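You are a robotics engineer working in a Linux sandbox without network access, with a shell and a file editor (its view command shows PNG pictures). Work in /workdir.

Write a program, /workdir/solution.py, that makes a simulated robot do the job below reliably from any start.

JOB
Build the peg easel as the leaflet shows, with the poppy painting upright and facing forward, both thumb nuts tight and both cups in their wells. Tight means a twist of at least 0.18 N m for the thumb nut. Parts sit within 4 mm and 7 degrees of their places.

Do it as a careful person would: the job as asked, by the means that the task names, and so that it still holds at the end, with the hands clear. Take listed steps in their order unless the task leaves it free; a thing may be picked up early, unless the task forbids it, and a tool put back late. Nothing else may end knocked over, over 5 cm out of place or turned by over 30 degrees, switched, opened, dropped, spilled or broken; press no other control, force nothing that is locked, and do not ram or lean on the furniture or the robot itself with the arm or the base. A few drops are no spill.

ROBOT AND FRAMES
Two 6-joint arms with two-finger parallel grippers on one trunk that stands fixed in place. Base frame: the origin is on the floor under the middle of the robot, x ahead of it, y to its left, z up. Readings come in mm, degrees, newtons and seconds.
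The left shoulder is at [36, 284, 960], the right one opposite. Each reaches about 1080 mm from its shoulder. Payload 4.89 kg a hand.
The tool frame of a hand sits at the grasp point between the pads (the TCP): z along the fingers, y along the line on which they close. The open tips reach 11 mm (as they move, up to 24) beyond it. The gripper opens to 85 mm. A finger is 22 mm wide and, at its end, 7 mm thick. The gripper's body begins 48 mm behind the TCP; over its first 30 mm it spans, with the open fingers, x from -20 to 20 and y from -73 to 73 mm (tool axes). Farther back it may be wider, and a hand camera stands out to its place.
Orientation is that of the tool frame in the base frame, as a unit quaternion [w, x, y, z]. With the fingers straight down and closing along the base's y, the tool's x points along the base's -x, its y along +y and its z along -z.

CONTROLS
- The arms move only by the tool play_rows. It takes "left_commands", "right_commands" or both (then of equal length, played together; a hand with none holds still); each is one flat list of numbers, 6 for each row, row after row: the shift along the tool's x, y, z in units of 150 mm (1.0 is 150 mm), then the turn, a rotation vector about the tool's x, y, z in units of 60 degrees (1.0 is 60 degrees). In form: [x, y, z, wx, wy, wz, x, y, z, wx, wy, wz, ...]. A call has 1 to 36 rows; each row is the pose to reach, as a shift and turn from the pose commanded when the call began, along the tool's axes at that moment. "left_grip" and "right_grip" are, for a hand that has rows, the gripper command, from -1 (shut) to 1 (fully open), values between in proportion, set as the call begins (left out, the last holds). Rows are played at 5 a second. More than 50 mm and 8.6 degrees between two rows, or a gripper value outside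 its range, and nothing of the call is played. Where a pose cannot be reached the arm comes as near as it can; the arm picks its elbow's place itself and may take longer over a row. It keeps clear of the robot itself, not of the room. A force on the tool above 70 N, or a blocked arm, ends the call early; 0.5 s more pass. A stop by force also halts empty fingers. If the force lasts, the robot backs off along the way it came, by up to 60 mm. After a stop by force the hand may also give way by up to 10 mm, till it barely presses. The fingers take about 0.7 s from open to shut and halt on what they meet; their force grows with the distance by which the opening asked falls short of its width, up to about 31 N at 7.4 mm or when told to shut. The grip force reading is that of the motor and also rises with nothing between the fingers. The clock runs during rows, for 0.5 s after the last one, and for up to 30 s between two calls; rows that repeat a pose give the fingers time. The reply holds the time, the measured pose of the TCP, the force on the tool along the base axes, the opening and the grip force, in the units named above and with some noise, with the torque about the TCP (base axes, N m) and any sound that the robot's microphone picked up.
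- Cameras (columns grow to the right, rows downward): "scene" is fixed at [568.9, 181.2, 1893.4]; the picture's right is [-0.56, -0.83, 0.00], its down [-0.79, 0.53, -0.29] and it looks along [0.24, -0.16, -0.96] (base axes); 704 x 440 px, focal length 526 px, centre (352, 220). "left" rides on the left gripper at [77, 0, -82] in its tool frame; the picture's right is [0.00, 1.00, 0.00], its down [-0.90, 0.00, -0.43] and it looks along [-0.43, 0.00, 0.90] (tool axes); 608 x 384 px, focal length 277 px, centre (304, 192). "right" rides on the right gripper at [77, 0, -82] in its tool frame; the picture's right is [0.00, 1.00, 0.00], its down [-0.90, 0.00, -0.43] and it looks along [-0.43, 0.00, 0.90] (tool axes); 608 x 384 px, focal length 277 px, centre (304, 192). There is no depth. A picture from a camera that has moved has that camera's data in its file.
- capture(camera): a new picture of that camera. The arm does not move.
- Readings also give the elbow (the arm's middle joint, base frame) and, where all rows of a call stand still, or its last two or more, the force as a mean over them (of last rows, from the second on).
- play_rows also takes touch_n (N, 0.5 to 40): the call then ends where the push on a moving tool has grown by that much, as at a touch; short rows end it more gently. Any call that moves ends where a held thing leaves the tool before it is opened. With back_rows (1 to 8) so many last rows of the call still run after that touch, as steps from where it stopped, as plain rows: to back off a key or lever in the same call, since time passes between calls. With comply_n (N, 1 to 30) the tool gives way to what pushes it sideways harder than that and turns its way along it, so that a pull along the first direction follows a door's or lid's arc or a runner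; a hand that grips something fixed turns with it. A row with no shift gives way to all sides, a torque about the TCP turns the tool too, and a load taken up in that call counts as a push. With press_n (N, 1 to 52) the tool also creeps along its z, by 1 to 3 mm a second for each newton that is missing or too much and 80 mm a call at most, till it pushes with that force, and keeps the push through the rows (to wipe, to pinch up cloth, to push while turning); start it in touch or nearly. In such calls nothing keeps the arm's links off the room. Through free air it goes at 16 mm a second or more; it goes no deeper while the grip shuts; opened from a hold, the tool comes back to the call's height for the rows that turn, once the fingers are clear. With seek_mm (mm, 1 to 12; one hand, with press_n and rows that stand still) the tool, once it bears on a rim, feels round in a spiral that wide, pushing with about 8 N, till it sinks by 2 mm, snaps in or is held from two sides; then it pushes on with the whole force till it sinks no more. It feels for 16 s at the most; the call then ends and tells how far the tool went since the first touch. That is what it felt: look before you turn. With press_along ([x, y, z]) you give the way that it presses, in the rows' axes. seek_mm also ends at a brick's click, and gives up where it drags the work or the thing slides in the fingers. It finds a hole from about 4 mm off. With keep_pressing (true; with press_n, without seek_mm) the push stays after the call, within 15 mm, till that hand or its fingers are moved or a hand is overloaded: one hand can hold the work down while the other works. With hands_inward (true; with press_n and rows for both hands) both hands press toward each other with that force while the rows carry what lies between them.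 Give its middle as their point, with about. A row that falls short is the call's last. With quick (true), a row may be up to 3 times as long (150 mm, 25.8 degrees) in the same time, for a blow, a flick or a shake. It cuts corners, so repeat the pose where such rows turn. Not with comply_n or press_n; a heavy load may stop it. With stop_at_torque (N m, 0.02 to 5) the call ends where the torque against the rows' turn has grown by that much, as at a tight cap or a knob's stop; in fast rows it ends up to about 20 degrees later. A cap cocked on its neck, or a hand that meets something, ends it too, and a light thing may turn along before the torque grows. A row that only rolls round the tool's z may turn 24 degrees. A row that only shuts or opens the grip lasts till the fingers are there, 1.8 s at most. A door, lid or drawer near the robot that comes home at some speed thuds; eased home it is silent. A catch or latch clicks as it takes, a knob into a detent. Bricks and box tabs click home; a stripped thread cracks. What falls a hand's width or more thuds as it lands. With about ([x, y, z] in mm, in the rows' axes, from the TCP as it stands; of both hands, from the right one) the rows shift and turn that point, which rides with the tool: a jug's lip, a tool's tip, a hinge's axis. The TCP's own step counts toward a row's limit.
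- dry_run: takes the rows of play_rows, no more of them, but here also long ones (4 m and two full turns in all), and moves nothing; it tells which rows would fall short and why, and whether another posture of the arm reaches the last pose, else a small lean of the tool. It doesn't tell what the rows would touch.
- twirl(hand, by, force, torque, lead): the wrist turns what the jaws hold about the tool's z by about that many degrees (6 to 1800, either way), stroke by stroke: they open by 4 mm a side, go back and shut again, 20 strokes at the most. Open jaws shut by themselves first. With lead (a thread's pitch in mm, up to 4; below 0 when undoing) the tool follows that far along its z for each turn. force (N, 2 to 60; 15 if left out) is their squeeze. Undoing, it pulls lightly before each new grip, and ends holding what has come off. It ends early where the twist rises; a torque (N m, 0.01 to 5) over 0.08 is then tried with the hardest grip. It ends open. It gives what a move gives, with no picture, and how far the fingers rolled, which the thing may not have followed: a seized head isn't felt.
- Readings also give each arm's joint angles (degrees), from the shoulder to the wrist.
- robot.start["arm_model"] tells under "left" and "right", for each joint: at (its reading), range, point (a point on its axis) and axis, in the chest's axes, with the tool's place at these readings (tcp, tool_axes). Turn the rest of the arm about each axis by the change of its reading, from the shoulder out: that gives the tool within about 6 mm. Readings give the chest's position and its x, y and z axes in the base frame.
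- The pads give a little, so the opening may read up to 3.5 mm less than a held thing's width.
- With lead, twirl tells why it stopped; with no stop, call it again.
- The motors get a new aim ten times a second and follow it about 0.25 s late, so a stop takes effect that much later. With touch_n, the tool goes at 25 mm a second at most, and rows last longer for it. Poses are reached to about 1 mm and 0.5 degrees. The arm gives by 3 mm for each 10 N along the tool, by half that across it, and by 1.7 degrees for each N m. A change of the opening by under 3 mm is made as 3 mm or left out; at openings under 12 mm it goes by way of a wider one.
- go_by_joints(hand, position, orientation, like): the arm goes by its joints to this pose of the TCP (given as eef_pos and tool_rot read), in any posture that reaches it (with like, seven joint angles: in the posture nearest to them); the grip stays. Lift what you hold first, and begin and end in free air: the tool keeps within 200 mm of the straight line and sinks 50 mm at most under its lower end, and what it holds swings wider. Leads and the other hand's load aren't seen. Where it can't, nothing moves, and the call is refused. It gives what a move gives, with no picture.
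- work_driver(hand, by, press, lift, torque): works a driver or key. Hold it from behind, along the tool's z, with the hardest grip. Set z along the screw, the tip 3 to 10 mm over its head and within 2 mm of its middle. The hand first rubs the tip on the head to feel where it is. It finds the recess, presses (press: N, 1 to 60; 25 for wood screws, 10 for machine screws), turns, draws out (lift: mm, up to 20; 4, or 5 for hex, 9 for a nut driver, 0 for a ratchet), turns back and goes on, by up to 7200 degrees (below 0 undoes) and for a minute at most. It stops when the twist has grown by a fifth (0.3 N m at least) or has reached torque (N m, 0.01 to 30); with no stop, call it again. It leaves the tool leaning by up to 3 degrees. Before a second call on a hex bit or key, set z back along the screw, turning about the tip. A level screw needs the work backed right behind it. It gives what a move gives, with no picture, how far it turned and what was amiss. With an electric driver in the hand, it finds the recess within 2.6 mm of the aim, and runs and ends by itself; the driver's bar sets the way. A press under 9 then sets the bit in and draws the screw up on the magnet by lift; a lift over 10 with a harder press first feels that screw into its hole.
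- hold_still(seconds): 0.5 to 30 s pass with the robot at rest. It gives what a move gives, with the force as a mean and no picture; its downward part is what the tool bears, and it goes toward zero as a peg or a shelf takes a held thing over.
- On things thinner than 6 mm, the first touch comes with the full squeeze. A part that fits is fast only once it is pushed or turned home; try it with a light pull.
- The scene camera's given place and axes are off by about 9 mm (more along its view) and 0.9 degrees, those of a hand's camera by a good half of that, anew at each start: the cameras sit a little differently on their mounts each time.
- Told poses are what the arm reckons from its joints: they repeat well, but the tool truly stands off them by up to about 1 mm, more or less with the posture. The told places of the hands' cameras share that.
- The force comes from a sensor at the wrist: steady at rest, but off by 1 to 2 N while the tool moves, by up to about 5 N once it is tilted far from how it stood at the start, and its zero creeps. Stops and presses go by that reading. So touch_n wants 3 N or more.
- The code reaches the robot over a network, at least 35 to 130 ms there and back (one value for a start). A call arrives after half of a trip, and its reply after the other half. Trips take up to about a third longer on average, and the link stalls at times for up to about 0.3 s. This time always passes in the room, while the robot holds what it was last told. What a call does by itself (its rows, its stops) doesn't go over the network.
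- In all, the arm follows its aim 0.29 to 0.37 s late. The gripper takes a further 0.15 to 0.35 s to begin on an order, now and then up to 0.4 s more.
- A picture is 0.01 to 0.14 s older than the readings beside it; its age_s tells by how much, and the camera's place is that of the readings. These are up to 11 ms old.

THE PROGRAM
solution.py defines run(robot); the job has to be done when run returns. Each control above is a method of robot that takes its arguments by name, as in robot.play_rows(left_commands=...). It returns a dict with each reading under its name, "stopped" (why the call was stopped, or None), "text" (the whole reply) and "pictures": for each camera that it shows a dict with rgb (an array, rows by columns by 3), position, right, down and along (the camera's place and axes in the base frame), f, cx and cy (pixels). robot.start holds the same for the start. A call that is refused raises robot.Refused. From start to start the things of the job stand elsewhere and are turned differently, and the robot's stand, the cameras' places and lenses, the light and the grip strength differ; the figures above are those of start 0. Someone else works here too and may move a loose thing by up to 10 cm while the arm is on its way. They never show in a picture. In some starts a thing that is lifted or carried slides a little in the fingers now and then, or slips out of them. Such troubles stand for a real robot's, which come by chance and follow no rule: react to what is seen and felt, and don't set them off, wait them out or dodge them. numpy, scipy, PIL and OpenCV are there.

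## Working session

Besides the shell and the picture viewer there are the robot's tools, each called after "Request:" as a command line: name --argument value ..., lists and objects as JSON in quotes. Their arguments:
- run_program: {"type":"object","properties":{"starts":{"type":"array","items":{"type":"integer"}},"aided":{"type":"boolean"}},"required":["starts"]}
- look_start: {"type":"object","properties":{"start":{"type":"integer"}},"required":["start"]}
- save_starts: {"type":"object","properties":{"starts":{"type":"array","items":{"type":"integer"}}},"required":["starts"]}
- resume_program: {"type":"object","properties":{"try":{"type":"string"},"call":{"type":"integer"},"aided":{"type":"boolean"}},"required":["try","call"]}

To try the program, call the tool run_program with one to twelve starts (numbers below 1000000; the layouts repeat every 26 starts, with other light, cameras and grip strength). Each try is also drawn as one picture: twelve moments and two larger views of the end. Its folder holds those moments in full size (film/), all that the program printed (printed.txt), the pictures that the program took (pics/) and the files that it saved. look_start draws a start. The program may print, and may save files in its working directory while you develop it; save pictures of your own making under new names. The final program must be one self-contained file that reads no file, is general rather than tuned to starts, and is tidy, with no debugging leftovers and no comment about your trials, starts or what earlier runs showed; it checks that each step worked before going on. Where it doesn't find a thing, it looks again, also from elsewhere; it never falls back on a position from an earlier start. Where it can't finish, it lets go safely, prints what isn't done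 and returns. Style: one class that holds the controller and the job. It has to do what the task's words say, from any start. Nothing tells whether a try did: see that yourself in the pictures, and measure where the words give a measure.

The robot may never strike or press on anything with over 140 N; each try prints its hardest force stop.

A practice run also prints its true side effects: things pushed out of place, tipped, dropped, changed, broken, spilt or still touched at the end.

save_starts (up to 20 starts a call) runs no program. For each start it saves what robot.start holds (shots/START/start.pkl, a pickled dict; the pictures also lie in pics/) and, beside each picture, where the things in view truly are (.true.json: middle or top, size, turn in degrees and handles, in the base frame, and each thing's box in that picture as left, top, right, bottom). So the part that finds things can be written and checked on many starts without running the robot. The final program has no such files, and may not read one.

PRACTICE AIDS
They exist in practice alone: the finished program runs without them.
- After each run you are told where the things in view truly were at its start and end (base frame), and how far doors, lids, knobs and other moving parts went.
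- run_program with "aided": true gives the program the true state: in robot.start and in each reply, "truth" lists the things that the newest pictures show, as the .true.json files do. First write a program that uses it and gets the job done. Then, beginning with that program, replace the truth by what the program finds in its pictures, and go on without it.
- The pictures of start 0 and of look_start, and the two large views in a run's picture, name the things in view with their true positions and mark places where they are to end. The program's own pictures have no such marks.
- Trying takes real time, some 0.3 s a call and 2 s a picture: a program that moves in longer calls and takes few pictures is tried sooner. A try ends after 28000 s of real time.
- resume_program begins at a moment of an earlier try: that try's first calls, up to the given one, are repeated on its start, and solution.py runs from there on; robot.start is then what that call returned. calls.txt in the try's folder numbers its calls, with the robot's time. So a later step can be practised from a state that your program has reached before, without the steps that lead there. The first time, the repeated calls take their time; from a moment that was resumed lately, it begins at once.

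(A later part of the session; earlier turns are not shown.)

```bash
cd /workdir; awk '/install nut/{f=1} /install cup/{f=0} f' runs/017_start0/log.txt | grep -v "TRUE" | cut -c1-300; cat dev/t1.py
```

```text
[555] === install nut t 1004.4 real 1029
[563] inspect left nut [882.45 383.3  747.41] yaw -16.9 tilt 4.6 like 0.82 3
[563] grasp left nut cost 3.3 open 40 tip [0. 0. 3.] z [ 0.  0. -1.] x [-1.  0. -0.] 
[569]     l  {'touch_n': 6} pos [882.6 384.8 767. ] F [ 0.4 -1.1  0.9] T [0.17 0.04 0.02] gap 39.9  
[570]     l  {'left_grip': -1.0} pos [882.9 384.6 768.9] F [ 0.7 -1.9  4. ] T [0.16 0.09 0.  ] gap 25.1  
[572]   grip like 0.82 change [ 0.96  0.23  0.79  0.02 -0.35 -0.  ]
[575]   grip like 0.83 change [-0.23  0.06 -0.13  0.06  5.06  0.  ]
[578]   grip2 like 0.72 change [ 0.09  0.02 -0.18  0.23  1.14 -0.02]
[578]   fit base [-0.09 -0.16 -0.34 -0.01 -0.01 -0.  ] part [-1.08  0.04  1.4  -0.12 -1.05  0.01] like [0.95 0.82 0.84 0.52] tops [-0.9  0.3  0. ] [ 0.   0.1 -0.1]
[585]   grip2 like 0.7 change [ 1.21  0.   -1.59  0.09  0.69 -0.01]
[585]   fit base [-0.01 -0.11 -0.13  0.05  0.06 -0.04] part [ 0.37 -0.06  0.27 -0.17 -2.95  0.01] like [0.95 0.9  0.83 0.84 0.54 0.54] tops [-0.5  0.2  0.1] [ 0.5  0.1 -0.1]
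[589]   fit base [ 0.04 -0.12 -0.2  -0.06 -0.03  0.04] part [-1.02 -0.1   0.53  0.25  2.5  -0.02] like [0.96 0.91 0.78 0.83 0.5  0.51] tops [-0.8  0.2 -0. ] [ 0.2 -0.  -0.1]
[593]   fit base [-0.35  0.04  0.16  0.   -0.    0.  ] part [-0.17  0.09  0.22  0.01 -0.11  0.  ] like [0.94 0.91 0.83 0.84 0.58 0.52] tops [-0.2  0.3 -0. ] [-0.5 -0.7 -0. ]
[597]   fit base [ 0.17  0.2  -0.3   0.04  0.06 -0.01] part [ 0.07  0.06 -0.11  0.12 -0.22 -0.01] like [0.95 0.91 0.83 0.85 0.6  0.52] tops [-0.7  0.2  0. ] [ 0.6  0.2 -0.1]
[597]   aligned [-0.2   0.29 -0.28 -0.43 -0.23 -0.28]
[598]     l  {'touch_n': 5} pos [ 708.7  -67.9 1044.1] F [ 0.3 -1.1 -0.2] T [0.27 0.15 0.05] gap 25.1  
[598]   left 7.9
[600]   grip2 like 0.77 change [-0.    0.06  0.35  0.15  0.12 -0.02]
[600]   fit base [-0.05 -0.12 -0.09  0.08  0.   -0.04] part [-0.03 -0.01  0.03  0.28 -0.24 -0.02] like [0.92 0.9  0.89 0.53] tops [-0.3  0.3 -0. ] [-0.  -0.3 -0. ]
[600]   entered True 7.0
[601]     l  {'touch_n': 6} pos [ 708.8  -67.6 1044. ] F [-0.6 -0.7  3.8] T [0.19 0.26 0.02] gap 25.1  
[602]   left 7.3
[603]     l twirl {'hand': 'left', 'by': 1080, 'force': 15, 'torque': 0.27, 'lead': 1.0} pos [ 710.7  -65.  1041.3] F [ 0.7 -0.8  0.5] T [0.16 0.1  0.03] gap 38.3  {'fingers rolled': 990.0, 'strokes': 7}
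[604]     l twirl {'hand': 'left', 'by': 1080, 'force': 15, 'torque': 0.27, 'lead': 1.0} pos [ 711.1  -64.  1038.6] F [ 1.3 -1.1  0.6] T [0.19 0.18 0.03] gap 38.3  {'fingers rolled': 900.0, 'strokes': 6}
[605]     l twirl {'hand': 'left', 'by': 1080, 'force': 15, 'torque': 0.27, 'lead': 1.0} pos [ 710.5  -62.6 1037.4] F [ 1.  -1.4  0.4] T [0.23 0.13 0.04] gap 38.3 the twist at the wrist rose to the torque asked for {'fingers rolled': 256.0, 'strokes': 4}
[606]     l twirl {'hand': 'left', 'by': 360, 'force': 15, 'torque': 0.27, 'lead': 1.0} pos [ 710.4  -62.9 1037.4] F [ 0.5 -1.3  0.6] T [0.22 0.07 0.04] gap 38.9 the twist at the wrist rose to the torque asked for {'fingers rolled': 1.0, 'strokes': 2}
[611]   fit base [-0.37 -2.97 -0.08 -0.1  -0.21 -4.4 ] part [-0.39  0.3   0.76  0.36  0.11  0.09] like [0.35 0.47 0.57 0.81] tops [-1.6  0.2 -0. ] [ 1.3  2.  -0. ]
[616]   fit base [-3.54 -2.2   0.5   0.02  0.24 -2.06] part [-0.25  0.27  0.14  1.46  1.06  0.09] like [0.87 0.83 0.81 0.   0.57 0.8  0.37 0.79] tops [-0.   0.1  0. ] [-0.4  0.7 -0. ]
[616] EXAMINED nut like 0.64 height 0.2 miss [0.7] lean 2.9 HOME
[616] === install nut t 1267.5 real 1406
[617]   SHORT left [922.79 418.48 827.63] (np.float64(3.3814948034799923), np.float64(0.1602651808066032))
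[625] inspect left nut [947.25 403.7  747.32] yaw 4.3 tilt 1.7 like 0.7 3
[625] grasp left nut cost 2.9 open 40 tip [0. 0. 3.] z [ 0.  0. -1.] x [-1.  0. -0.] 
[631]     l  {'touch_n': 6} pos [948.1 404.4 767.4] F [ 0.6 -0.8  0.9] T [0.13 0.07 0.03] gap 39.9  
[632]     l  {'left_grip': -1.0} pos [948.1 404.4 767.4] F [ 0.7 -1.2  1.1] T [0.17 0.09 0.02] gap 25.7  
[634]   grip like 0.81 change [ 0.33  0.31  0.32 -0.06  2.62  0.  ]
[637]   grip like 0.69 change [ 0.11  0.09  0.13  0.01 -0.78  0.  ]
[642]   grip2 like 0.65 change [-0.08 -0.01  0.11  0.02 -1.11 -0.  ]
[642]   fit base [-0.   -0.04 -0.14 -0.01  0.02 -0.02] part [-0.32 -0.01  0.52  0.23  0.25 -0.  ] like [0.95 0.43 0.75 0.49] tops [-0.6  0.4 -0. ] [-0.3  0.7 -0.1]
[649]   grip2 like 0.58 change [ 0.77  0.05 -0.95  0.17 -1.42  0.01]
[649]   fit base [-0.   -0.06 -0.18 -0.04  0.04 -0.03] part [-0.56  0.01  0.62  0.08  1.36 -0.  ] like [0.9  0.51 0.43 0.63 0.47 0.51] tops [-0.6 -0.2 -0. ] [-0.5  0.7 -0.3]
[649]   aligned [-0.04 -0.04  0.82 -0.59  0.05 -0.06]
[650]     l  {'touch_n': 5} pos [ 721.5   56.7 1043.1] F [ 0.8 -1.6 -0.5] T [0.22 0.17 0.06] gap 25.7  
[650]   left 7.4
[652]   grip2 like 0.79 change [ 0.62 -0.05 -0.87  0.08  2.71 -0.01]
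[652]   fit base [ 0.2  -0.31 -0.14 -0.01  0.02  0.12] part [-0.21 -0.01  0.3   0.03 -0.18 -0.  ] like [0.88 0.44 0.89 0.41] tops [ 0.  -0.5  0.1] [ 0.1 -0.4  0. ]
[652]   entered True 6.9
[653]     l  {'touch_n': 6} pos [ 722.7   55.6 1043.4] F [-0.3 -0.9  4.8] T [0.14 0.05 0.06] gap 25.7  
[654]   left 7.3
[655]     l twirl {'hand': 'left', 'by': 1080, 'force': 15, 'torque': 0.27, 'lead': 1.0} pos [ 723.7   54.9 1038. ] F [ 1.3 -1.   1.3] T [0.13 0.19 0.06] gap 39.3  {'fingers rolled': 1080.0, 'strokes': 7}
[656]     l twirl {'hand': 'left', 'by': 1080, 'force': 15, 'torque': 0.27, 'lead': 1.0} pos [ 722.8   54.  1035.1] F [ 1.  -0.6  0.3] T [0.11 0.13 0.04] gap 38.0  {'fingers rolled': 980.0, 'strokes': 6}
[657]     l twirl {'hand': 'left', 'by': 1080, 'force': 15, 'torque': 0.27, 'lead': 1.0} pos [ 723.1   54.3 1034.8] F [ 0.8 -0.8  0.8] T [0.12 0.11 0.02] gap 38.3 the twist at the wrist rose to the torque asked for {'fingers rolled': 103.0, 'strokes': 3}
[658]     l twirl {'hand': 'left', 'by': 360, 'force': 15, 'torque': 0.27, 'lead': 1.0} pos [ 723.    54.8 1034.8] F [ 0.3 -0.8  0.9] T [0.12 0.04 0.02] gap 38.3 the twist at the wrist rose to the torque asked for {'fingers rolled': 0.0, 'strokes': 2}
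[664]   fit base [ 0.61  0.05 -0.05 -0.08 -0.09  0.09] part [-0.17  0.07 -0.79 -0.09 -1.34 -0.04] like [0.92 0.89 0.74 0.8 ] tops [ 1.  -0.5 -0. ] [-1.6  0.1  0.1]
[664] EXAMINED nut like 0.79 height -0.9 miss [1.8] lean 2.7 HOME

def look(b,side,task,twin,*n):
    P=[b.capture(side), b.capture(OTHER[side])]; b.fit_easel(P,b.held[side]); log('left',b.height_left(side,task,twin)); tr(b,*n)
def run(robot):
    b=EaselBuilder(robot); side,twin=restore(b,'/workdir/runs/014_start0/c0479_brought.pkl')
    task=b.top_tasks()[4]; t=b.held[side]
    b.advance(side,task,twin,0,4,step=1); look(b,side,task,twin,'nut')
    b.press(side,task,5); look(b,side,task,twin,'nut')
    for k in range(6):
        r=b.call('twirl',hand=side,by=720,force=15,torque=0.25,lead=0.8); print({a:v for a,v in r.items() if not a.startswith(('left','right','chest','pictures','truth','text'))}); 
        if k==0: print(r['text'])
        log('left',b.height_left(side,task,twin)); b.capture(side); b.capture(OTHER[side]); tr(b,'nut')
```

```bash
cd /workdir; ls; ls dev src runs; wc -l src/*.py; cat dev/build.sh; cat src/10_head.py
```

```text
__pycache__
dev
pics
runs
shots
solution.py
src
start0
tmp
dev:
build.sh
drops.py
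explore_base.py
fake.py
fakeall.sh
lib.py
measure.py
mont.py
ortho.py
reach.py
show.py
sub.py
t1.py
t2.py
t_survey.py
trace.py
truth.py

runs:
002_start1
004_start0
005_start0
006_start0
007_start1
007_start12
007_start4
007_start6
007_start7
007_start9
008_start0
009_start0
010_start0
011_start0
012_start0
013_start0
014_start0
015_start0
016_start0
017_start0
017_start3

src:
10_head.py
20_arm.py
30_see.py
40_find.py
50_look.py
60_plan.py
70_hand.py
75_mount.py
80_job.py
   400 src/10_head.py
   335 src/20_arm.py
   191 src/30_see.py
   198 src/40_find.py
   162 src/50_look.py
   149 src/60_plan.py
   144 src/70_hand.py
   276 src/75_mount.py
   151 src/80_job.py
  2006 total
#!/bin/bash
# build.sh [dev files...] : joins src pieces into solution.py
cd /workdir; cat src/*.py "$@" > solution.py; python3 -m py_compile solution.py && wc -l solution.py
"""Builds the peg easel of the leaflet with two arms, their hand cameras and their force sensors.

Lengths are in mm, angles in degrees, poses are 4 x 4 matrices. The base is first set with its front
to the robot, for the uprights and the pegs, and then turned round, so that its top leans into reach.
Parts are found by fitting the edges of their models to the pictures.
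"""
from functools import lru_cache
from itertools import islice, product
from types import SimpleNamespace as Record

import cv2
import numpy as np
from scipy.sparse.csgraph import dijkstra
from scipy.spatial.transform import Rotation

EYE = np.eye(4)
UP = np.array([0.0, 0.0, 1.0])
SIDES = {"left": 1, "right": -1}
OTHER = {"left": "right", "right": "left"}


# ---------------------------------------------------------------- poses

def shift(x=0.0, y=0.0, z=0.0):
    pose = np.eye(4)
    pose[:3, 3] = x, y, z
    return pose


def spin(vector):
    pose = np.eye(4)
    pose[:3, :3] = Rotation.from_rotvec(np.radians(vector)).as_matrix()
    return pose


def turn(axis, degrees):
    return spin(np.eye(3)["xyz".index(axis)] * degrees)


def twist(vector):
    return shift(*vector[:3]) @ spin(vector[3:])


def untwist(pose):
    return np.r_[pose[:3, 3], np.degrees(Rotation.from_matrix(pose[:3, :3]).as_rotvec())]


def inverse(pose):
    return np.linalg.inv(pose)


def carry(pose, points):
    return np.asarray(points, float) @ pose[:3, :3].T + pose[:3, 3]


def length(vectors):
    return np.linalg.norm(vectors, axis=-1)


def unit(vectors):
    vectors = np.asarray(vectors, float)
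    return vectors / np.maximum(length(vectors), 1e-9)[..., None]


def frame(origin, z, y):
    """The pose at origin with this z axis, and its y axis as near to y as can be."""
    pose = np.eye(4)
    z = unit(z)
    x = unit(np.cross(y, z))
    pose[:3] = np.c_[x, np.cross(z, x), z, origin]
    return pose


def angle(a, b):
    return np.degrees(np.arccos(np.clip(unit(a) @ unit(b), -1, 1)))


def apart(a, b):
    """Distance and angle between two poses."""
    step = untwist(inverse(a) @ b)
    return length(step[:3]), length(step[3:])


DOWN = turn("y", 180)


# ---------------------------------------------------------------- solids

def box(low, high, place=EYE):
    low, high = np.array(low, float), np.array(high, float)
    return place @ shift(*(low + high) / 2), (high - low) / 2


def rod(bottom, top, radius, place=EYE):
    return place @ shift(z=(bottom + top) / 2), np.array([radius, radius, (top - bottom) / 2])


def dots(points):
    """Points as balls: rows of centre and radius."""
    return np.c_[points, np.zeros(len(points))]


def ring(radius, count):
    """Points, tangents and outward normals of a circle about z."""
    a = (np.arange(count) + 0.5) * 2 * np.pi / count
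    out = np.c_[np.cos(a), np.sin(a), 0 * a]
    return out * radius, np.cross(UP, out), out


def round_hole(place, diameter):
    points, tangents, out = ring(diameter / 2, 12 if diameter < 20 else 28)
    return carry(place, points), tangents @ place[:3, :3].T, -out @ place[:3, :3].T, place[:3, 2]


def square_hole(place, width, depth):
    points, tangents = [], []
    for quarter, (half, off) in enumerate([(width / 2, depth / 2), (depth / 2, width / 2)] * 2):
        side = place @ turn("z", 90 * quarter)
        points.append(carry(side, [[t * half, -off, 0] for t in (-0.7, -0.25, 0.25, 0.7)]))
        tangents.append(np.tile(side[:3, 0], (4, 1)))
    points, tangents = np.vstack(points), np.vstack(tangents)
    return points, tangents, np.cross(place[:3, 2], tangents), place[:3, 2]


def box_edges(place, half):
    """Rows of point, tangent, both face normals and both face widths along the edges of a box."""
    rows = []
    for k in range(3):
        i, j = (k + 1) % 3, (k + 2) % 3
        count = int(np.clip(half[k] / 2, 3, 44))
        for a, b in ((-1, -1), (-1, 1), (1, -1), (1, 1)):
            for t in (np.arange(count) + 0.5) / count * 2 - 1:
                point = np.zeros(3)
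                point[[k, i, j]] = t * (half[k] - 1), a * half[i], b * half[j]
                rows.append(np.r_[carry(place, point), place[:3, k], a * place[:3, i], b * place[:3, j],
                                  2 * half[j], 2 * half[i]])
    return np.array(rows)


def rod_edges(place, half, eye):
    """The same rows for the rims of a rod and for its sides as seen from eye."""
    radius, height = half[0], half[2]
    points, tangents, out = ring(radius, 24 if radius > 5 else 8)
    sizes = np.tile([2 * height, 2 * radius], (len(out), 1))
    rows = [np.c_[points + s * height * UP, tangents, out, 0 * out + s * UP, sizes] for s in (-1, 1)]
    eye = carry(inverse(place), eye)
    if length(eye[:2]) > radius * 1.05:
        for s in (-1, 1):
            a = np.arctan2(eye[1], eye[0]) + s * np.arccos(radius / length(eye[:2]))
            side = np.array([np.cos(a), np.sin(a), 0])
            to_eye = unit(eye * [1, 1, 0] - radius * side)
            rows += [np.r_[radius * side + z * UP, UP, side + to_eye, side - to_eye, 99, 99][None]
                     for z in np.linspace(1.5 - height, height - 1.5, int(0.8 * height)) if height > 2.5]
    rows = np.vstack(rows)
    rows[:, :12] = (rows[:, :12].reshape(-1, 4, 3) @ place[:3, :3].T).reshape(-1, 12)
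    rows[:, :3] += place[:3, 3]
    return rows


def hidden(points, eye, place, half, is_rod=False):
    """Which points the solid hides from eye."""
    back = inverse(place)
    start = carry(back, points)
    way = carry(back, eye) - start
    way[np.abs(way) < 1e-9] = 1e-9
    half = half - 0.25
    a, b = (-half - start) / way, (half - start) / way
    enter, leave = np.minimum(a, b).max(1), np.maximum(a, b).min(1)
    if is_rod:
        square = (way[:, :2] ** 2).sum(1)
        middle = -(start[:, :2] * way[:, :2]).sum(1) / square
        span = np.sqrt(np.maximum(middle ** 2 - ((start[:, :2] ** 2).sum(1) - half[0] ** 2) / square, 0))
        enter, leave = np.maximum(enter, middle - span), np.minimum(leave, middle + span)
    return np.maximum(enter, 0) < np.minimum(leave, 1)


def distances(points, place, half, is_rod=False):
    """Distances from a solid's surface, negative inside."""
    local = np.abs((points - place[:3, 3]) @ place[:3, :3])
    over = np.stack([length(local[..., :2]) - half[0], local[..., 2] - half[2]], -1) if is_rod else local - half
    return length(np.maximum(over, 0)) + np.minimum(over.max(-1), 0)


def resting(attitude, cloud, middle):
    """The pose in this attitude that has middle over the origin and the lowest point of cloud at height 0."""
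    return shift(*-carry(attitude, middle)[:2], -carry(attitude, cloud)[:, 2].min()) @ attitude


def shape(name, boxes=(), rods=(), holes=(), rests=(EYE,), lays=(), twins=(EYE,), colour="wood", enough=0.68):
    """A model: its solids, the edges that a picture shows, how it may be found lying (best first), how else
    it can be laid and its equivalent poses."""
    edges, cloud = [np.zeros((0, 14))], []
    for k, (place, half) in enumerate(boxes):
        rows = box_edges(place, half)
        for other in list(boxes[:k]) + list(boxes[k + 1:]):
            rows = rows[distances(rows[:, :3], *other) > 0.3]
        edges.append(rows)
        cloud += [rows[::3, :3], carry(place, half * (np.indices((2, 2, 2)).reshape(3, -1).T * 2 - 1))]
    for place, half in rods:
        cloud += [carry(place, ring(half[0], 12)[0] + z * half[2] * UP) for z in (-1, 0, 1)]
    cloud = np.vstack(cloud)
    middle = (cloud.min(0) + cloud.max(0)) / 2
    rests, lays = ([resting(attitude, cloud, middle) for attitude in group] for group in (rests, [rests[0], *lays]))
    return Record(name=name, boxes=boxes, rods=rods, holes=holes, edges=np.vstack(edges), cloud=cloud, middle=middle,
                  radius=length(cloud - middle).max(), rests=rests, lays=lays, twins=twins, colour=colour,
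                  round=not boxes, solids=[(*s, False) for s in boxes] + [(*s, True) for s in rods], grasps=[],
                  enough=enough)


def outline(model, eye, focal):
    """Points, tangents, outward directions and kinds (0 crease, 1 silhouette, 2 hole) of the visible edges."""
    rows = np.vstack([model.edges] + [rod_edges(place, half, eye) for place, half in model.rods])
    if model.colour == "metal":
        rows = rows[rows[:, 2] < 0.75 * model.cloud[:, 2].max()]
    sight = eye - rows[:, :3]
    facing = np.c_[(sight * rows[:, 6:9]).sum(1), (sight * rows[:, 9:12]).sum(1)]
    pixels = focal * facing * rows[:, 12:] / (sight ** 2).sum(1)[:, None]
    seen = (facing > 0).any(1) & ~((facing > 0).all(1) & (pixels.min(1) < 2.5))
    rows, facing = rows[seen], facing[seen]
    parts = [(rows[:, :3], rows[:, 3:6], rows[:, 6:9] + rows[:, 9:12], 1 - (facing > 0).all(1))]
    for points, tangents, out, normal in model.holes:
        if unit(eye - points[0]) @ normal > 0.3:
            parts.append((points, tangents, out, np.full(len(points), 2)))
    points, tangents, out, kinds = (np.concatenate(p) for p in zip(*parts))
    seen = ~np.any([hidden(points, eye, *solid) for solid in model.solids], axis=0)
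    return points[seen], tangents[seen], out[seen], kinds[seen]


# ---------------------------------------------------------------- the hand

LENS = frame([76.6, 0, -81.6], [-0.4302, 0, 0.9027], [-0.9027, 0, -0.4302])
COMPLIANCE = np.array([0.15, 0.15, 0.3])


def tip(gap):
    """How far the fingertips reach beyond the TCP at this opening."""
    return np.sqrt(57.15 ** 2 - (gap / 2 - 6) ** 2) - 33.15


@lru_cache(maxsize=None)
def hand_balls(gap):
    """Rows of centre and radius of balls that fill the hand, in the tool frame."""
    y, z = gap / 2, tip(gap)
    knuckle = -68 - 20 * (gap / 85) ** 2
    finger = [(x, y + 3.5, z - d, 3.5) for x in (-7.5, 0, 7.5) for d in (3.5, 11, 19, 27, 34)]
    finger += [(x, y + t, z, 0) for x in (-11, 11) for t in (0, 7)]
    finger += [(x, y + 7.5, z - d, 6) for x in (-5, 5) for d in (13, 23, 33)]
    finger += [(x, y + 10, z - 48, 11) for x in (-9, 9)] + [(x, y / 2 + 11, z / 2 - 65, 11) for x in (-9, 9)]
    finger += [(0, y + 23, z - 52, 13), (0, y / 2 + 40, (z - 52 + knuckle) / 2, 14), (0, 56, knuckle, 14),
               (0, 13, -68, 21), (0, 22, -88, 22), (84, 7, -98, 19)]
    finger = np.array(finger, float)
    body = [(0, 0, -d, 42) for d in (122, 148, 175, 205)] + [(0, 0, -242, 50), (0, 0, -265, 48),
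                                                             (-44, 0, -102, 25), (55, 0, -115, 10)]
    return np.vstack([finger, finger * [1, -1, 1, 1], body])


# Shares of the shoulder, the elbow and the wrist's three corners in a ball's centre, and its radius.
ARM_BALLS = np.array([(1 - t, t, -1, 1, 0, 70) for t in (0.3, 0.5, 0.7, 0.85, 1)]
                     + [(0, 1 - t, t, 0, 0, 62 - 16 * t) for t in np.linspace(0, 1, 10)]
                     + [(0, 0, 1 - t, t, 0, 50) for t in (-0.2, 0.3, 0.65, 1)]
                     + [(0, 0, 0, 1 - t, t, 48) for t in (-0.25, 0.5)])


def finger_mask(gap, lens, picture):
    """Where a hand's picture shows its own fingers."""
    y, z = gap / 2, tip(gap)
    pieces = [[(11.5, y - 0.3, z + 0.5), (11.5, y + 8, z + 0.5), (11.5, y - 0.3, z - 38), (11.5, y + 8, z - 38)],
              [(11, y + 2, z - 6), (11, y + 14, z - 6), (11, y + 2, z - 45), (11, y + 16, z - 45)],
              [(20, y + 1, z - 38), (20, y + 18, z - 38), (20, 2, -70), (20, 22, -70)],
              [(15, y + 8, z - 38), (15, y + 33, z - 43), (15, 70, -72), (15, y + 8, z - 60)]]
    mask = np.zeros(picture.rgb.shape[:2], np.uint8)
    for piece in pieces:
        corners = np.vstack([piece, np.array(piece) * [-1, 1, 1]])
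        for side in (1, -1):
            pixels = project(picture, lens, corners * [1, side, 1])[0]
            cv2.fillConvexPoly(mask, cv2.convexHull(np.int32(np.round(pixels))), 1)
    return mask


def pinch(point, tilt, width, place=EYE, cost=0.0):
    """Both grasps whose fingertips end at point, closing along y and leaning by tilt from -z, in the axes of place."""
    tool = place @ shift(*point) @ turn("y", 180 + tilt) @ shift(z=-tip(width))
    return [Record(pose=tool @ turn("z", roll), width=width, cost=cost) for roll in (0, 180)]


def pinches(place, width, depth, spots, tilts):
    """Grasps on a bar along place's x whose top is at place; spots and tilts map values to their costs."""
    grasps = []
    for spot, spot_cost in spots.items():
        for tilt, tilt_cost in tilts.items():
            sin = np.sin(np.radians(tilt))
            point = [spot - min(depth, 20) / 2 * sin, 0, 11 * abs(sin) - depth]
            grasps += pinch(point, tilt, width, place, spot_cost + tilt_cost)
    return grasps


def leaning(*tilts, each=0.03):
    return {sign * tilt: each * tilt for tilt in tilts for sign in (1, -1)}


# ---------------------------------------------------------------- the kit

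LEAN = 12.0
MAST = shift(0, 14.6, 55) @ turn("x", -LEAN)
SOCKET_DEPTH = 36.0
PEG_HEAD = 17.4
BOARD_THICKNESS = 6.0
THREAD_LENGTH, THREAD_PITCH = 7.0, 1.0
NUT_TORQUE = 0.27
STEEP, LEVEL = (45, 60, 72), (65, 80, 90)
ALL_ROUND = [turn("z", a) for a in range(0, 360, 15)]
ON_END = [turn("y", 90), turn("y", -90)]

BASE = shape(
    "base",
    [box((-110, -19, -44.5), (110, 19, 0), MAST), box((-110, -102.5, 16), (110, -54.5, 30))]
    + [box((x - 10.6, -102, 0), (x + 10.6, 102, 16)) for x in (-89.8, 89.8)],
    holes=[square_hole(MAST @ shift(x), 20.7, 16.6) for x in (-60, 60)]
    + [round_hole(shift(x, -78.5, 30), 34.6) for x in (-45, 45)])
UPRIGHT = shape(
    "upright", [box((-10, -8, 0), (10, 8, 240))], [rod(240, 270, 2.5)],
    [round_hole(turn("x", 90 * s) @ shift(0, 56 * s, 8), 7) for s in (1, -1)],
    rests=[turn("x", -90), turn("y", 90)], lays=[turn("y", 90)], twins=[EYE, turn("z", 180)])
LEDGE = shape(
    "ledge", [box((-110, -27, 0), (110, 27, 20)), box((-110, -27, 20), (110, -17.5, 29))],
    holes=[square_hole(shift(x, 11, z) @ turn("x", a), 20.7, 16.6) for x in (-60, 60) for z, a in ((20, 0), (0, 180))],
    rests=[EYE, turn("x", 169), turn("x", 90), turn("x", -90)], lays=ON_END)
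HOLDER = shape(
    "holder", [box((-80, -27, 9), (80, 27, 23)), box((-80, -27, 0), (80, -19.5, 9)), box((-80, 20, 0), (80, 27, 9))],
    holes=[square_hole(shift(x, 11, z) @ turn("x", a), 20.7, 16.6) for x in (-60, 60) for z, a in ((23, 0), (9, 180))],
    rests=[turn("x", a) for a in (0, 180, 90, -90)], lays=ON_END)
RAIL = shape(
    "rail", [box((-80, -12, 0), (80, 12, 16))],
    holes=[round_hole(shift(x, 0, z) @ turn("x", a), 8.6) for x in (-60, 60) for z, a in ((16, 0), (0, 180))],
    rests=[EYE, turn("x", 90)], lays=ON_END, twins=[EYE, turn("z", 180)])
PAINTING = shape("painting", [box((-90, -8, 0), (90, 8, 130))], colour="canvas", enough=0.35)
PEG = shape("peg", rods=[rod(0, PEG_HEAD, 7.7), rod(-23.5, 0, 2.7), rod(-26, -23.5, 1.7)],
            rests=[turn("y", 90), EYE, turn("y", 180)], twins=ALL_ROUND, colour="red", enough=0.5)
NUT = shape("nut", rods=[rod(4, 14, 12.7), rod(0, 4, 8)],
            holes=[round_hole(shift(z=14), 6), round_hole(turn("x", 180), 6)],
            rests=[EYE, turn("y", 40), turn("y", 90), turn("y", 180)], lays=[turn("y", 90)], twins=ALL_ROUND,
            colour="brass", enough=0.48)
CUP = shape("cup", rods=[rod(0, 30, 16.6)], holes=[round_hole(shift(z=30), 33.6)],
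            rests=[EYE, turn("y", 20), turn("y", 90)], lays=[turn("y", 90)], twins=ALL_ROUND, colour="metal",
            enough=0.55)
BLOCK = shape("peg block", [box((-40.5, -13, 0), (40.5, 13, 30))],
              holes=[round_hole(shift(x, 0, 30), 7) for x in (-27, 27)], enough=0.6)
RACK = shape("rack", [box((-60, y - 6, 0), (60, y + 6, 20)) for y in (-15, 15)])
BOARD = shape("parts board", [box((-150, -130, 0), (150, 130, BOARD_THICKNESS)),
                              box((140, -130, BOARD_THICKNESS), (150, 130, 18))], colour="board", enough=0.58)
STOCK = [(BASE, 1), (BOARD, 2), (LEDGE, 1), (HOLDER, 1), (PAINTING, 1), (UPRIGHT, 2), (RAIL, 1), (BLOCK, 1),
         (CUP, 2), (NUT, 2), (PEG, 2)]

BASE.grasps = (pinches(MAST, 38, 30, {0: 0}, leaning(0, 15, 30))
               + pinches(shift(0, -78.5, 30), 48, 20, {0: 1}, leaning(0, 15, 30, 45)))
UPRIGHT.grasps = pinches(frame([0, -8, 0], [0, -1, 0], [-1, 0, 0]), 20, 13.5,
                         {65: 0, 80: 0.3, 100: 0.8, 120: 1.5}, leaning(0, 8, 18, 30, each=0.02))
UPRIGHT.grasps += pinches(frame([10, 0, 0], [1, 0, 0], [0, -1, 0]), 16, 16, {80: 2, 110: 2.5}, leaning(0, 20, 40, each=0.02))
for end in (1, -1):
    LEDGE.grasps += pinches(shift(z=20), 54, 17.5, {95 * end: 0}, {end * t: 0.01 * t for t in (20, 30, 40)})
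LEDGE.grasps += pinches(shift(z=20), 54, 17.5, {0: 0}, leaning(0, 20))
HOLDER.grasps = pinches(shift(z=23), 54, 20, {0: 0, -15: 0.5, 15: 0.5}, leaning(0, 10, 20, 30))
RAIL.grasps = pinches(shift(z=16), 24, 13.5, {0: 0, -20: 0.5, 20: 0.5}, leaning(0, 15, 30))
for bar, (y, z, roll, width, depth) in (
        [(LEDGE, s) for s in ((0, 20, 0, 54, 17), (0, 0, 180, 54, 16), (-27, 14.5, 90, 29, 20), (27, 10, -90, 20, 20))]
        + [(HOLDER, s) for s in ((0, 23, 0, 54, 20), (0, 0, 180, 54, 20), (-27, 11.5, 90, 23, 20), (27, 11.5, -90, 23, 20))]
        + [(RAIL, s) for s in ((0, 16, 0, 24, 13.5), (-12, 8, 90, 16, 20))]):
    for end in (1, -1):
        bar.grasps += pinches(shift(0, y, z) @ turn("x", roll), width, depth, {end * (bar.cloud[:, 0].max() - 25): 4},
                              {end * 45: 0})
PAINTING.grasps = pinches(shift(z=130), 16, 17, {0: 0, -15: 0.5, 15: 0.5}, leaning(0, 10, 20, 30))
for tilt in (0, 20, 40, 55, 65, 80):
    PEG.grasps += pinch([min(11 * np.cos(np.radians(tilt)) - 6, 0.5) * (tilt > 45) - 2 * (25 < tilt < 45), 0, 3.5],
                        tilt, 16, cost=0.015 * tilt)
for off, tilt in product((0, -5, 5), (0, 20, -20)):
    PEG.grasps += pinch([off, -4, -6 + 11 * abs(np.sin(np.radians(tilt)))], tilt, 44, turn("x", 90), cost=2)
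for (spot, width), tilt in product(((9, 16), (3, 16), (-3, 16), (-13, 5.4)), (70, 90, 110)):
    PEG.grasps += pinch([11 * abs(np.cos(np.radians(tilt))) - 5.5, 0, spot], tilt, width, cost=3 - spot / 15)
PEG.grasps += pinch([-3, 0, 8], 130, 16, cost=3)
NUT.grasps = pinch([0, 0, 3], 0, 26) + pinch([-8, 0, 9], 90, 26, cost=2) + pinch([0, 0, 11.5], 180, 26, cost=2)
for tilt, point in ((25, [-3, 0, 7.2]), (45, [-3, 0, 10.3]), (55, [-3, 0, 11.5]), (135, [-3, 0, 4])):
    NUT.grasps += pinch(point, tilt, 26, cost=1)
for tilt in (0, 10, 20, 35, 50):
    sin = np.sin(np.radians(tilt))
    CUP.grasps += pinch([-8 * sin, 0, 14 + 8 * sin], tilt, 34, cost=0.03 * tilt)


# ---------------------------------------------------------------- pictures

def project(picture, lens, points):
    """Pixels and depths of points, seen from the pose lens."""
    local = (np.asarray(points, float) - lens[:3, 3]) @ lens[:3, :3]
    return picture.centre + picture.f * local[..., :2] / np.maximum(local[..., 2:], 1), local[..., 2]


def sample(image, pixels):
    pixels = np.float32(pixels)
    return cv2.remap(image, pixels[..., 0], pixels[..., 1], cv2.INTER_CUBIC, borderMode=cv2.BORDER_REPLICATE)
```

```bash
cd /workdir; cat src/75_mount.py
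```

```text
    # ------------------------------------------------------------ mounting

    def fit_easel(self, pictures, part=None):
        """Fits the base, its uprights and a held or just mounted part to pictures; the first one sets the frame."""
        base = self.base
        base.pose = frame(np.r_[base.pose[:2, 3], self.table.height], UP, base.pose[:3, 1] * [1, 1, 0])
        unknowns = [self.freedom(base, [3, 3, 0.7, 0.2, 0.2, 1.5])]
        for picture in pictures:
            picture.error = EYE
        unknowns += [self.unknown(vars(p), "error", [1.2, 1.2, 1.2, 0.15, 0.15, 0.15]) for p in pictures[1:]]
        for upright in self.all_of(UPRIGHT):
            if upright.seat is not None and upright is not part:
                upright.seat = upright.meant
                unknowns.append(self.freedom(upright, [0.1, 0.1, 0.4, 0.3, 0.4, 0.3],
                                             upright.seat @ shift(z=SOCKET_DEPTH / 2)))
        if part:
            unknowns.append(self.freedom(part, [2, 0.4, 2, 0.7, 3, 0.7] if part.seat is None else [1, 1, 3, 1, 1, 1]))
        self.fit(pictures, unknowns, (5, 3, 2, 1.5, 1.2))

    def observe(self, side, earlier=(), afresh=True):
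        """Looks with both hands at the easel and at the part in the hand of side."""
        self.check_hold(side)
        thing = self.held[side]
        pictures = [self.capture(side), self.capture(OTHER[side])]
        if self.in_sight(pictures[1], self.cloud(thing), thing).mean() < 0.05:
            pictures.pop()
        pictures += earlier
        if afresh:
            self.fit_easel(pictures)
            if self.agreement(pictures, self.base)[0] < 0.55:
                self.fit(pictures, [self.freedom(self.base, [8, 8, 0.1, 0.1, 0.1, 4])], (4, 3, 2), slack=14)
            self.fit_grip(side, pictures)
        self.fit_easel(pictures, thing)
        share, points = self.agreement(pictures, self.base)
        if points > 40 and share < 0.55:
            raise Setback("the easel is not where it was")
        return pictures

    def watch(self, side, task, earlier=()):
        """Brings the free hand's camera to where it sees a held part meet its place; tells whether it could."""
        thing, other = self.held[side], OTHER[side]
        height = min(task.tight + 4, self.height_left(side, task))
        coming = [self.approach(task, task.twin, thing.grip, h) for h in (height, max(height - 25, 0))]
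        points = np.vstack([carry(coming[0] @ thing.grip, ring(15, 8)[0] + mouth - depth * UP)
                            for mouth in task.mouths for depth in task.depths])
        eyes = [carry(self.aim[side], LENS[:3, 3])] + [picture.told[:3, 3] for picture in earlier]
        thing.pose = coming[0] @ thing.grip
        pose = self.vantage(other, points, 160 + 30 * len(task.mouths), task.slants, eyes, coming=coming)
        thing.pose = self.aim[side] @ thing.grip
        if pose is not None:
            self.travel(other, pose, gap=85)
        return pose is not None

    def way(self, task):
        return self.base.pose[:3, :3] @ task.way

    def offsets(self, task, pose):
        """How far a part at pose is from its seat along its way, and how its mouths stand off that way."""
        off = carry(pose, task.mouths) - carry(self.base.pose @ self.seat_of(task, task.twin), task.mouths)
        heights = -off @ self.way(task)
        return heights.mean(), off + np.outer(heights, self.way(task))

    def height_left(self, side, task):
        return self.offsets(task, self.aim[side] @ self.held[side].grip)[0]

    def run_up(self, side, task, height):
        """The joints lag a little behind their aims, so a part always arrives the way that it is to go on."""
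        poses = [self.approach(task, task.twin, self.held[side].grip, height + h) for h in (8, 8, 6, 4, 2, 0)]
        self.line(side, poses[0], step=10)
        self.play(side, poses)

    def align(self, side, task):
        """Lines a held part up just short of where it fits tightly, by what the cameras show of both."""
        thing = self.held[side]
        self.watch(side, task)
        earlier = self.observe(side)[1:]
        for attempt in range(1, 6):
            self.run_up(side, task, task.tight + 4)
            if attempt == 1 and not self.watch(side, task, earlier):
                earlier = []
            self.observe(side, earlier, afresh=attempt == 1)
            misses = self.offsets(task, thing.pose)[1]
            miss = max(length(misses.mean(0)), 0.5 * length(misses).max())
            turned = apart(self.base.pose @ self.seat_of(task, task.twin), thing.pose)[1]
            if miss < task.play + 0.1 * attempt and turned < 0.7 + 0.1 * attempt:
                break

    def advance(self, side, task, height, force, step=3):
        """Moves a held part on along its way till it is height mm short of its seat or meets this force."""
        thing, free = self.held[side], self.force(side)
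        aside = self.offsets(task, self.aim[side] @ thing.grip)[1].mean(0)
        goal = shift(*aside) @ self.approach(task, task.twin, thing.grip, height)
        if not self.line(side, goal, step=step, touch_n=force):
            self.ease(side, free)
        self.check_hold(side)

    def press(self, side, task, force, **options):
        along, free = self.aim[side][:3, :3].T @ self.way(task), self.force(side)
        self.play(side, [self.aim[side]] * 4, press_n=force, press_along=along.tolist(), **options)
        self.ease(side, free)
        self.check_hold(side)

    def withdraw(self, side, task):
        """Draws a held part off the easel, the way it came."""
        height, misses = self.offsets(task, self.aim[side] @ self.held[side].grip)
        if height < task.entry + 12 and length(misses).max() < 30:
            self.line(side, shift(*self.way(task) * (height - task.entry - 14)) @ self.aim[side], step=6)

    def enter(self, side, task, feel):
        """Gets a lined-up part past its mouth, pressing it on or feeling round if it catches; tells whether it is in."""
        inside = task.tight - 3.5
        self.advance(side, task, inside - 3, 5, step=1.5)
        self.observe(side)
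        if self.height_left(side, task) > inside and task.model is not PEG:
            self.press(side, task, 8, **({"seek_mm": 3} if feel else {}))
            self.observe(side)
        return self.height_left(side, task) < inside

    def slide_home(self, side, task):
        """Moves a part that is past its mouth on to its seat."""
        thing = self.held[side]
        short = self.stop_short(task, thing.grip, thing.width)
        for attempt in range(4):
            if task.model is PEG:
                self.advance(side, task, short or -1, 4)
                self.observe(side)
            else:
                self.advance(side, task, short - 3, 6 + 5 * attempt)
            if self.height_left(side, task) < short + 2:
                return
            if task.model is not PEG:
                self.press(side, task, 9 + 4 * attempt, comply_n=2)
                self.observe(side)
                if self.height_left(side, task) < short + 2:
                    return

    def tighten(self, side, task):
        """Runs a nut down its stud till the twist rises to the torque wanted, twice in a row."""
        self.make_way(side, [self.aim[side] @ turn("z", roll) for roll in range(0, 360, 30)])
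        self.release(side, task, 0.0)
        stops, rolled = 0, 0.0
        while stops < 2 and rolled < 360 * (THREAD_LENGTH + 2) / THREAD_PITCH:
            reply = self.call("twirl", hand=side, by=360 if stops else 1080, force=15, torque=NUT_TORQUE, lead=THREAD_PITCH)
            self.aim[side] = self.tool(side)
            turned = reply["fingers rolled"]
            stops = stops + 1 if "twist" in (reply["stopped"] or "") and (turned < 45 or not stops) else 0
            rolled += max(turned, 100)
        task.fast = stops == 2

    def release(self, side, task, height):
        """Books the part in a hand as mounted, height mm short of its seat."""
        thing, self.held[side] = self.held[side], None
        thing.meant, thing.seat = task.seat @ task.twin, self.seat_of(task, task.twin, height)
        task.part = thing

    def bring(self, task):
        """Fetches a part, unless a hand holds it already, and carries it to its place; gives the hand."""
        side = next((s for s in SIDES if self.held[s]), None) or self.fetch(task)
        thing = self.held[side]
        cost, twin = self.seat_option(side, thing, task, thing.grip, thing.width)
        if cost == np.inf:
            raise Setback(f"the {thing.model.name} sits badly in the fingers")
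        task.twin = twin
        self.travel(side, self.approach(task, twin, thing.grip, task.entry + 20))
        self.measure_grip(side)
        return side

    def take_hold_again(self, task, pictures):
        """Grasps a part that sits on the easel but is not home; gives the hand."""
        thing, plans = task.part, []
        for side, grasp in product(SIDES, thing.model.grasps):
            grip = inverse(grasp.pose)
            cost, twin = self.seat_option(side, thing, task, grip, grasp.width)
            if cost < np.inf:
                plans.append(Record(cost=cost + grasp.cost + self.stop_short(task, grip, grasp.width), side=side, twin=twin,
                                    grasp=grasp, opening=grasp.width + 10, pose=self.where(thing) @ inverse(task.twin) @ twin))
        if not plans:
            raise Setback(f"no grasp can reach the {thing.model.name} on the easel")
        plan = min(plans, key=lambda option: option.cost)
        thing.seat, task.twin = thing.seat @ inverse(task.twin) @ plan.twin, plan.twin
        thing.meant = task.seat @ plan.twin
        self.grasp(thing, plan, pictures)
        task.part = None
        self.watch(plan.side, task)
        self.observe(plan.side)
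        return plan.side

    def push_home(self, task):
        """Pushes a peg that sits in its hole the rest of the way, with the tips of the shut fingers."""
        thing = task.part
        grips = [inverse(pinch([0, 0, PEG_HEAD], tilt, 0)[0].pose) for tilt in (0, 15)]
        plans = [(*self.seat_option(side, thing, task, grip, 0), side, grip) for side in SIDES for grip in grips]
        cost, twin, side, grip = min(plans, key=lambda plan: plan[0])
        if cost == np.inf:
            raise Setback("no hand can reach the peg on the easel")
        before = self.approach(task, twin, grip, task.entry + 15)
        self.travel(side, before, gap=0)
        self.line(side, self.approach(task, twin, grip, -1), step=4, touch_n=4)
        self.line(side, before, step=12)
        thing.seat = self.seat_of(task, task.twin)

    def fit_seat(self, task, pictures):
        """Fits how a part sits on the easel, trying all heights at which it may have stuck; tells its likeness."""
        thing, tries = task.part, []
        self.fit_easel(pictures, thing)
        for height in [None, 0, 4, 8, 13, task.tight, task.entry]:
            if height is not None:
                thing.seat = self.seat_of(task, task.twin, height)
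                self.fit(pictures, [self.freedom(thing, [2, 2, 3, 2, 2, 2])], (4, 3, 2, 1.5), slack=5)
            tries.append((self.likeness(pictures, thing), len(tries), thing.seat))
        likeness, _, thing.seat = max(tries)
        if thing.model.round:
            thing.seat = frame(thing.seat[:3, 3], thing.seat[:3, 2], thing.meant[:3, 1])
        return likeness

    def examine(self, task):
        """Looks at a part that was left on the easel and fits how it sits; gives the pictures, or None if it is gone."""
        thing, pictures = task.part, []
        pose, start = self.where(thing), thing.seat
        points = carry(pose, thing.model.cloud[::2])
        points = points[self.room_for_eyes(points, thing)]
        for side in sorted(SIDES, key=lambda s: -SIDES[s] * (pose[1, 3] - self.base.pose[1, 3] + 1)):
            pictures += self.look_at(side, points, 180 + 0.7 * thing.model.radius, 2, (35, 55, 70), thing)
            if pictures and self.fit_seat(task, pictures) > 0.85 * thing.model.enough:
                if self.agreement(pictures, self.base)[0] > 0.55:
                    return pictures
            thing.seat = start
        return None

    def room_for_eyes(self, points, thing):
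        """Which points of a mounted part lie outside the other parts."""
        return np.min([distances(points, self.where(t) @ place, half, is_rod) for t in self.family(self.base)
                       if t is not thing for place, half, is_rod in t.model.solids], axis=0) > 0.5

    def is_home(self, task):
        thing = task.part
        height, misses = self.offsets(task, self.where(thing))
        leaning = angle(thing.seat[:3, 2], thing.meant[:3, 2])
        return abs(height) < 2.4 and length(misses).max() < 2.6 and leaning < 6 and (task.fast or task.model is not NUT)

    def install(self, task):
        """Mounts one part and makes sure that it sits."""
        for _ in range(5):
            if task.part:
                pictures = self.examine(task)
                if pictures is None:
                    thing, task.part = task.part, None
                    self.lose(thing)
                    raise Setback(f"the {task.model.name} is not on the easel")
                if self.is_home(task):
                    return
                if task.model is PEG:
                    self.push_home(task)
                    continue
                side = self.take_hold_again(task, pictures)
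            else:
                side = self.bring(task)
            thing = self.held[side]
            for attempt in range(4):
                height, misses = self.offsets(task, thing.pose)
                if height < task.tight - 3.5 and length(misses).max() < 2.6:
                    break
                if attempt == 3:
                    raise Setback(f"the {thing.model.name} does not go in")
                self.withdraw(side, task)
                self.align(side, task)
                if self.enter(side, task, feel=attempt > 0):
                    break
            self.slide_home(side, task)
            if task.model is NUT:
                self.tighten(side, task)
            else:
                self.release(side, task, max(self.height_left(side, task), 0))
            self.draw_back(side, thing.width + 10)
        raise Setback(f"the {task.model.name} does not go home")
```

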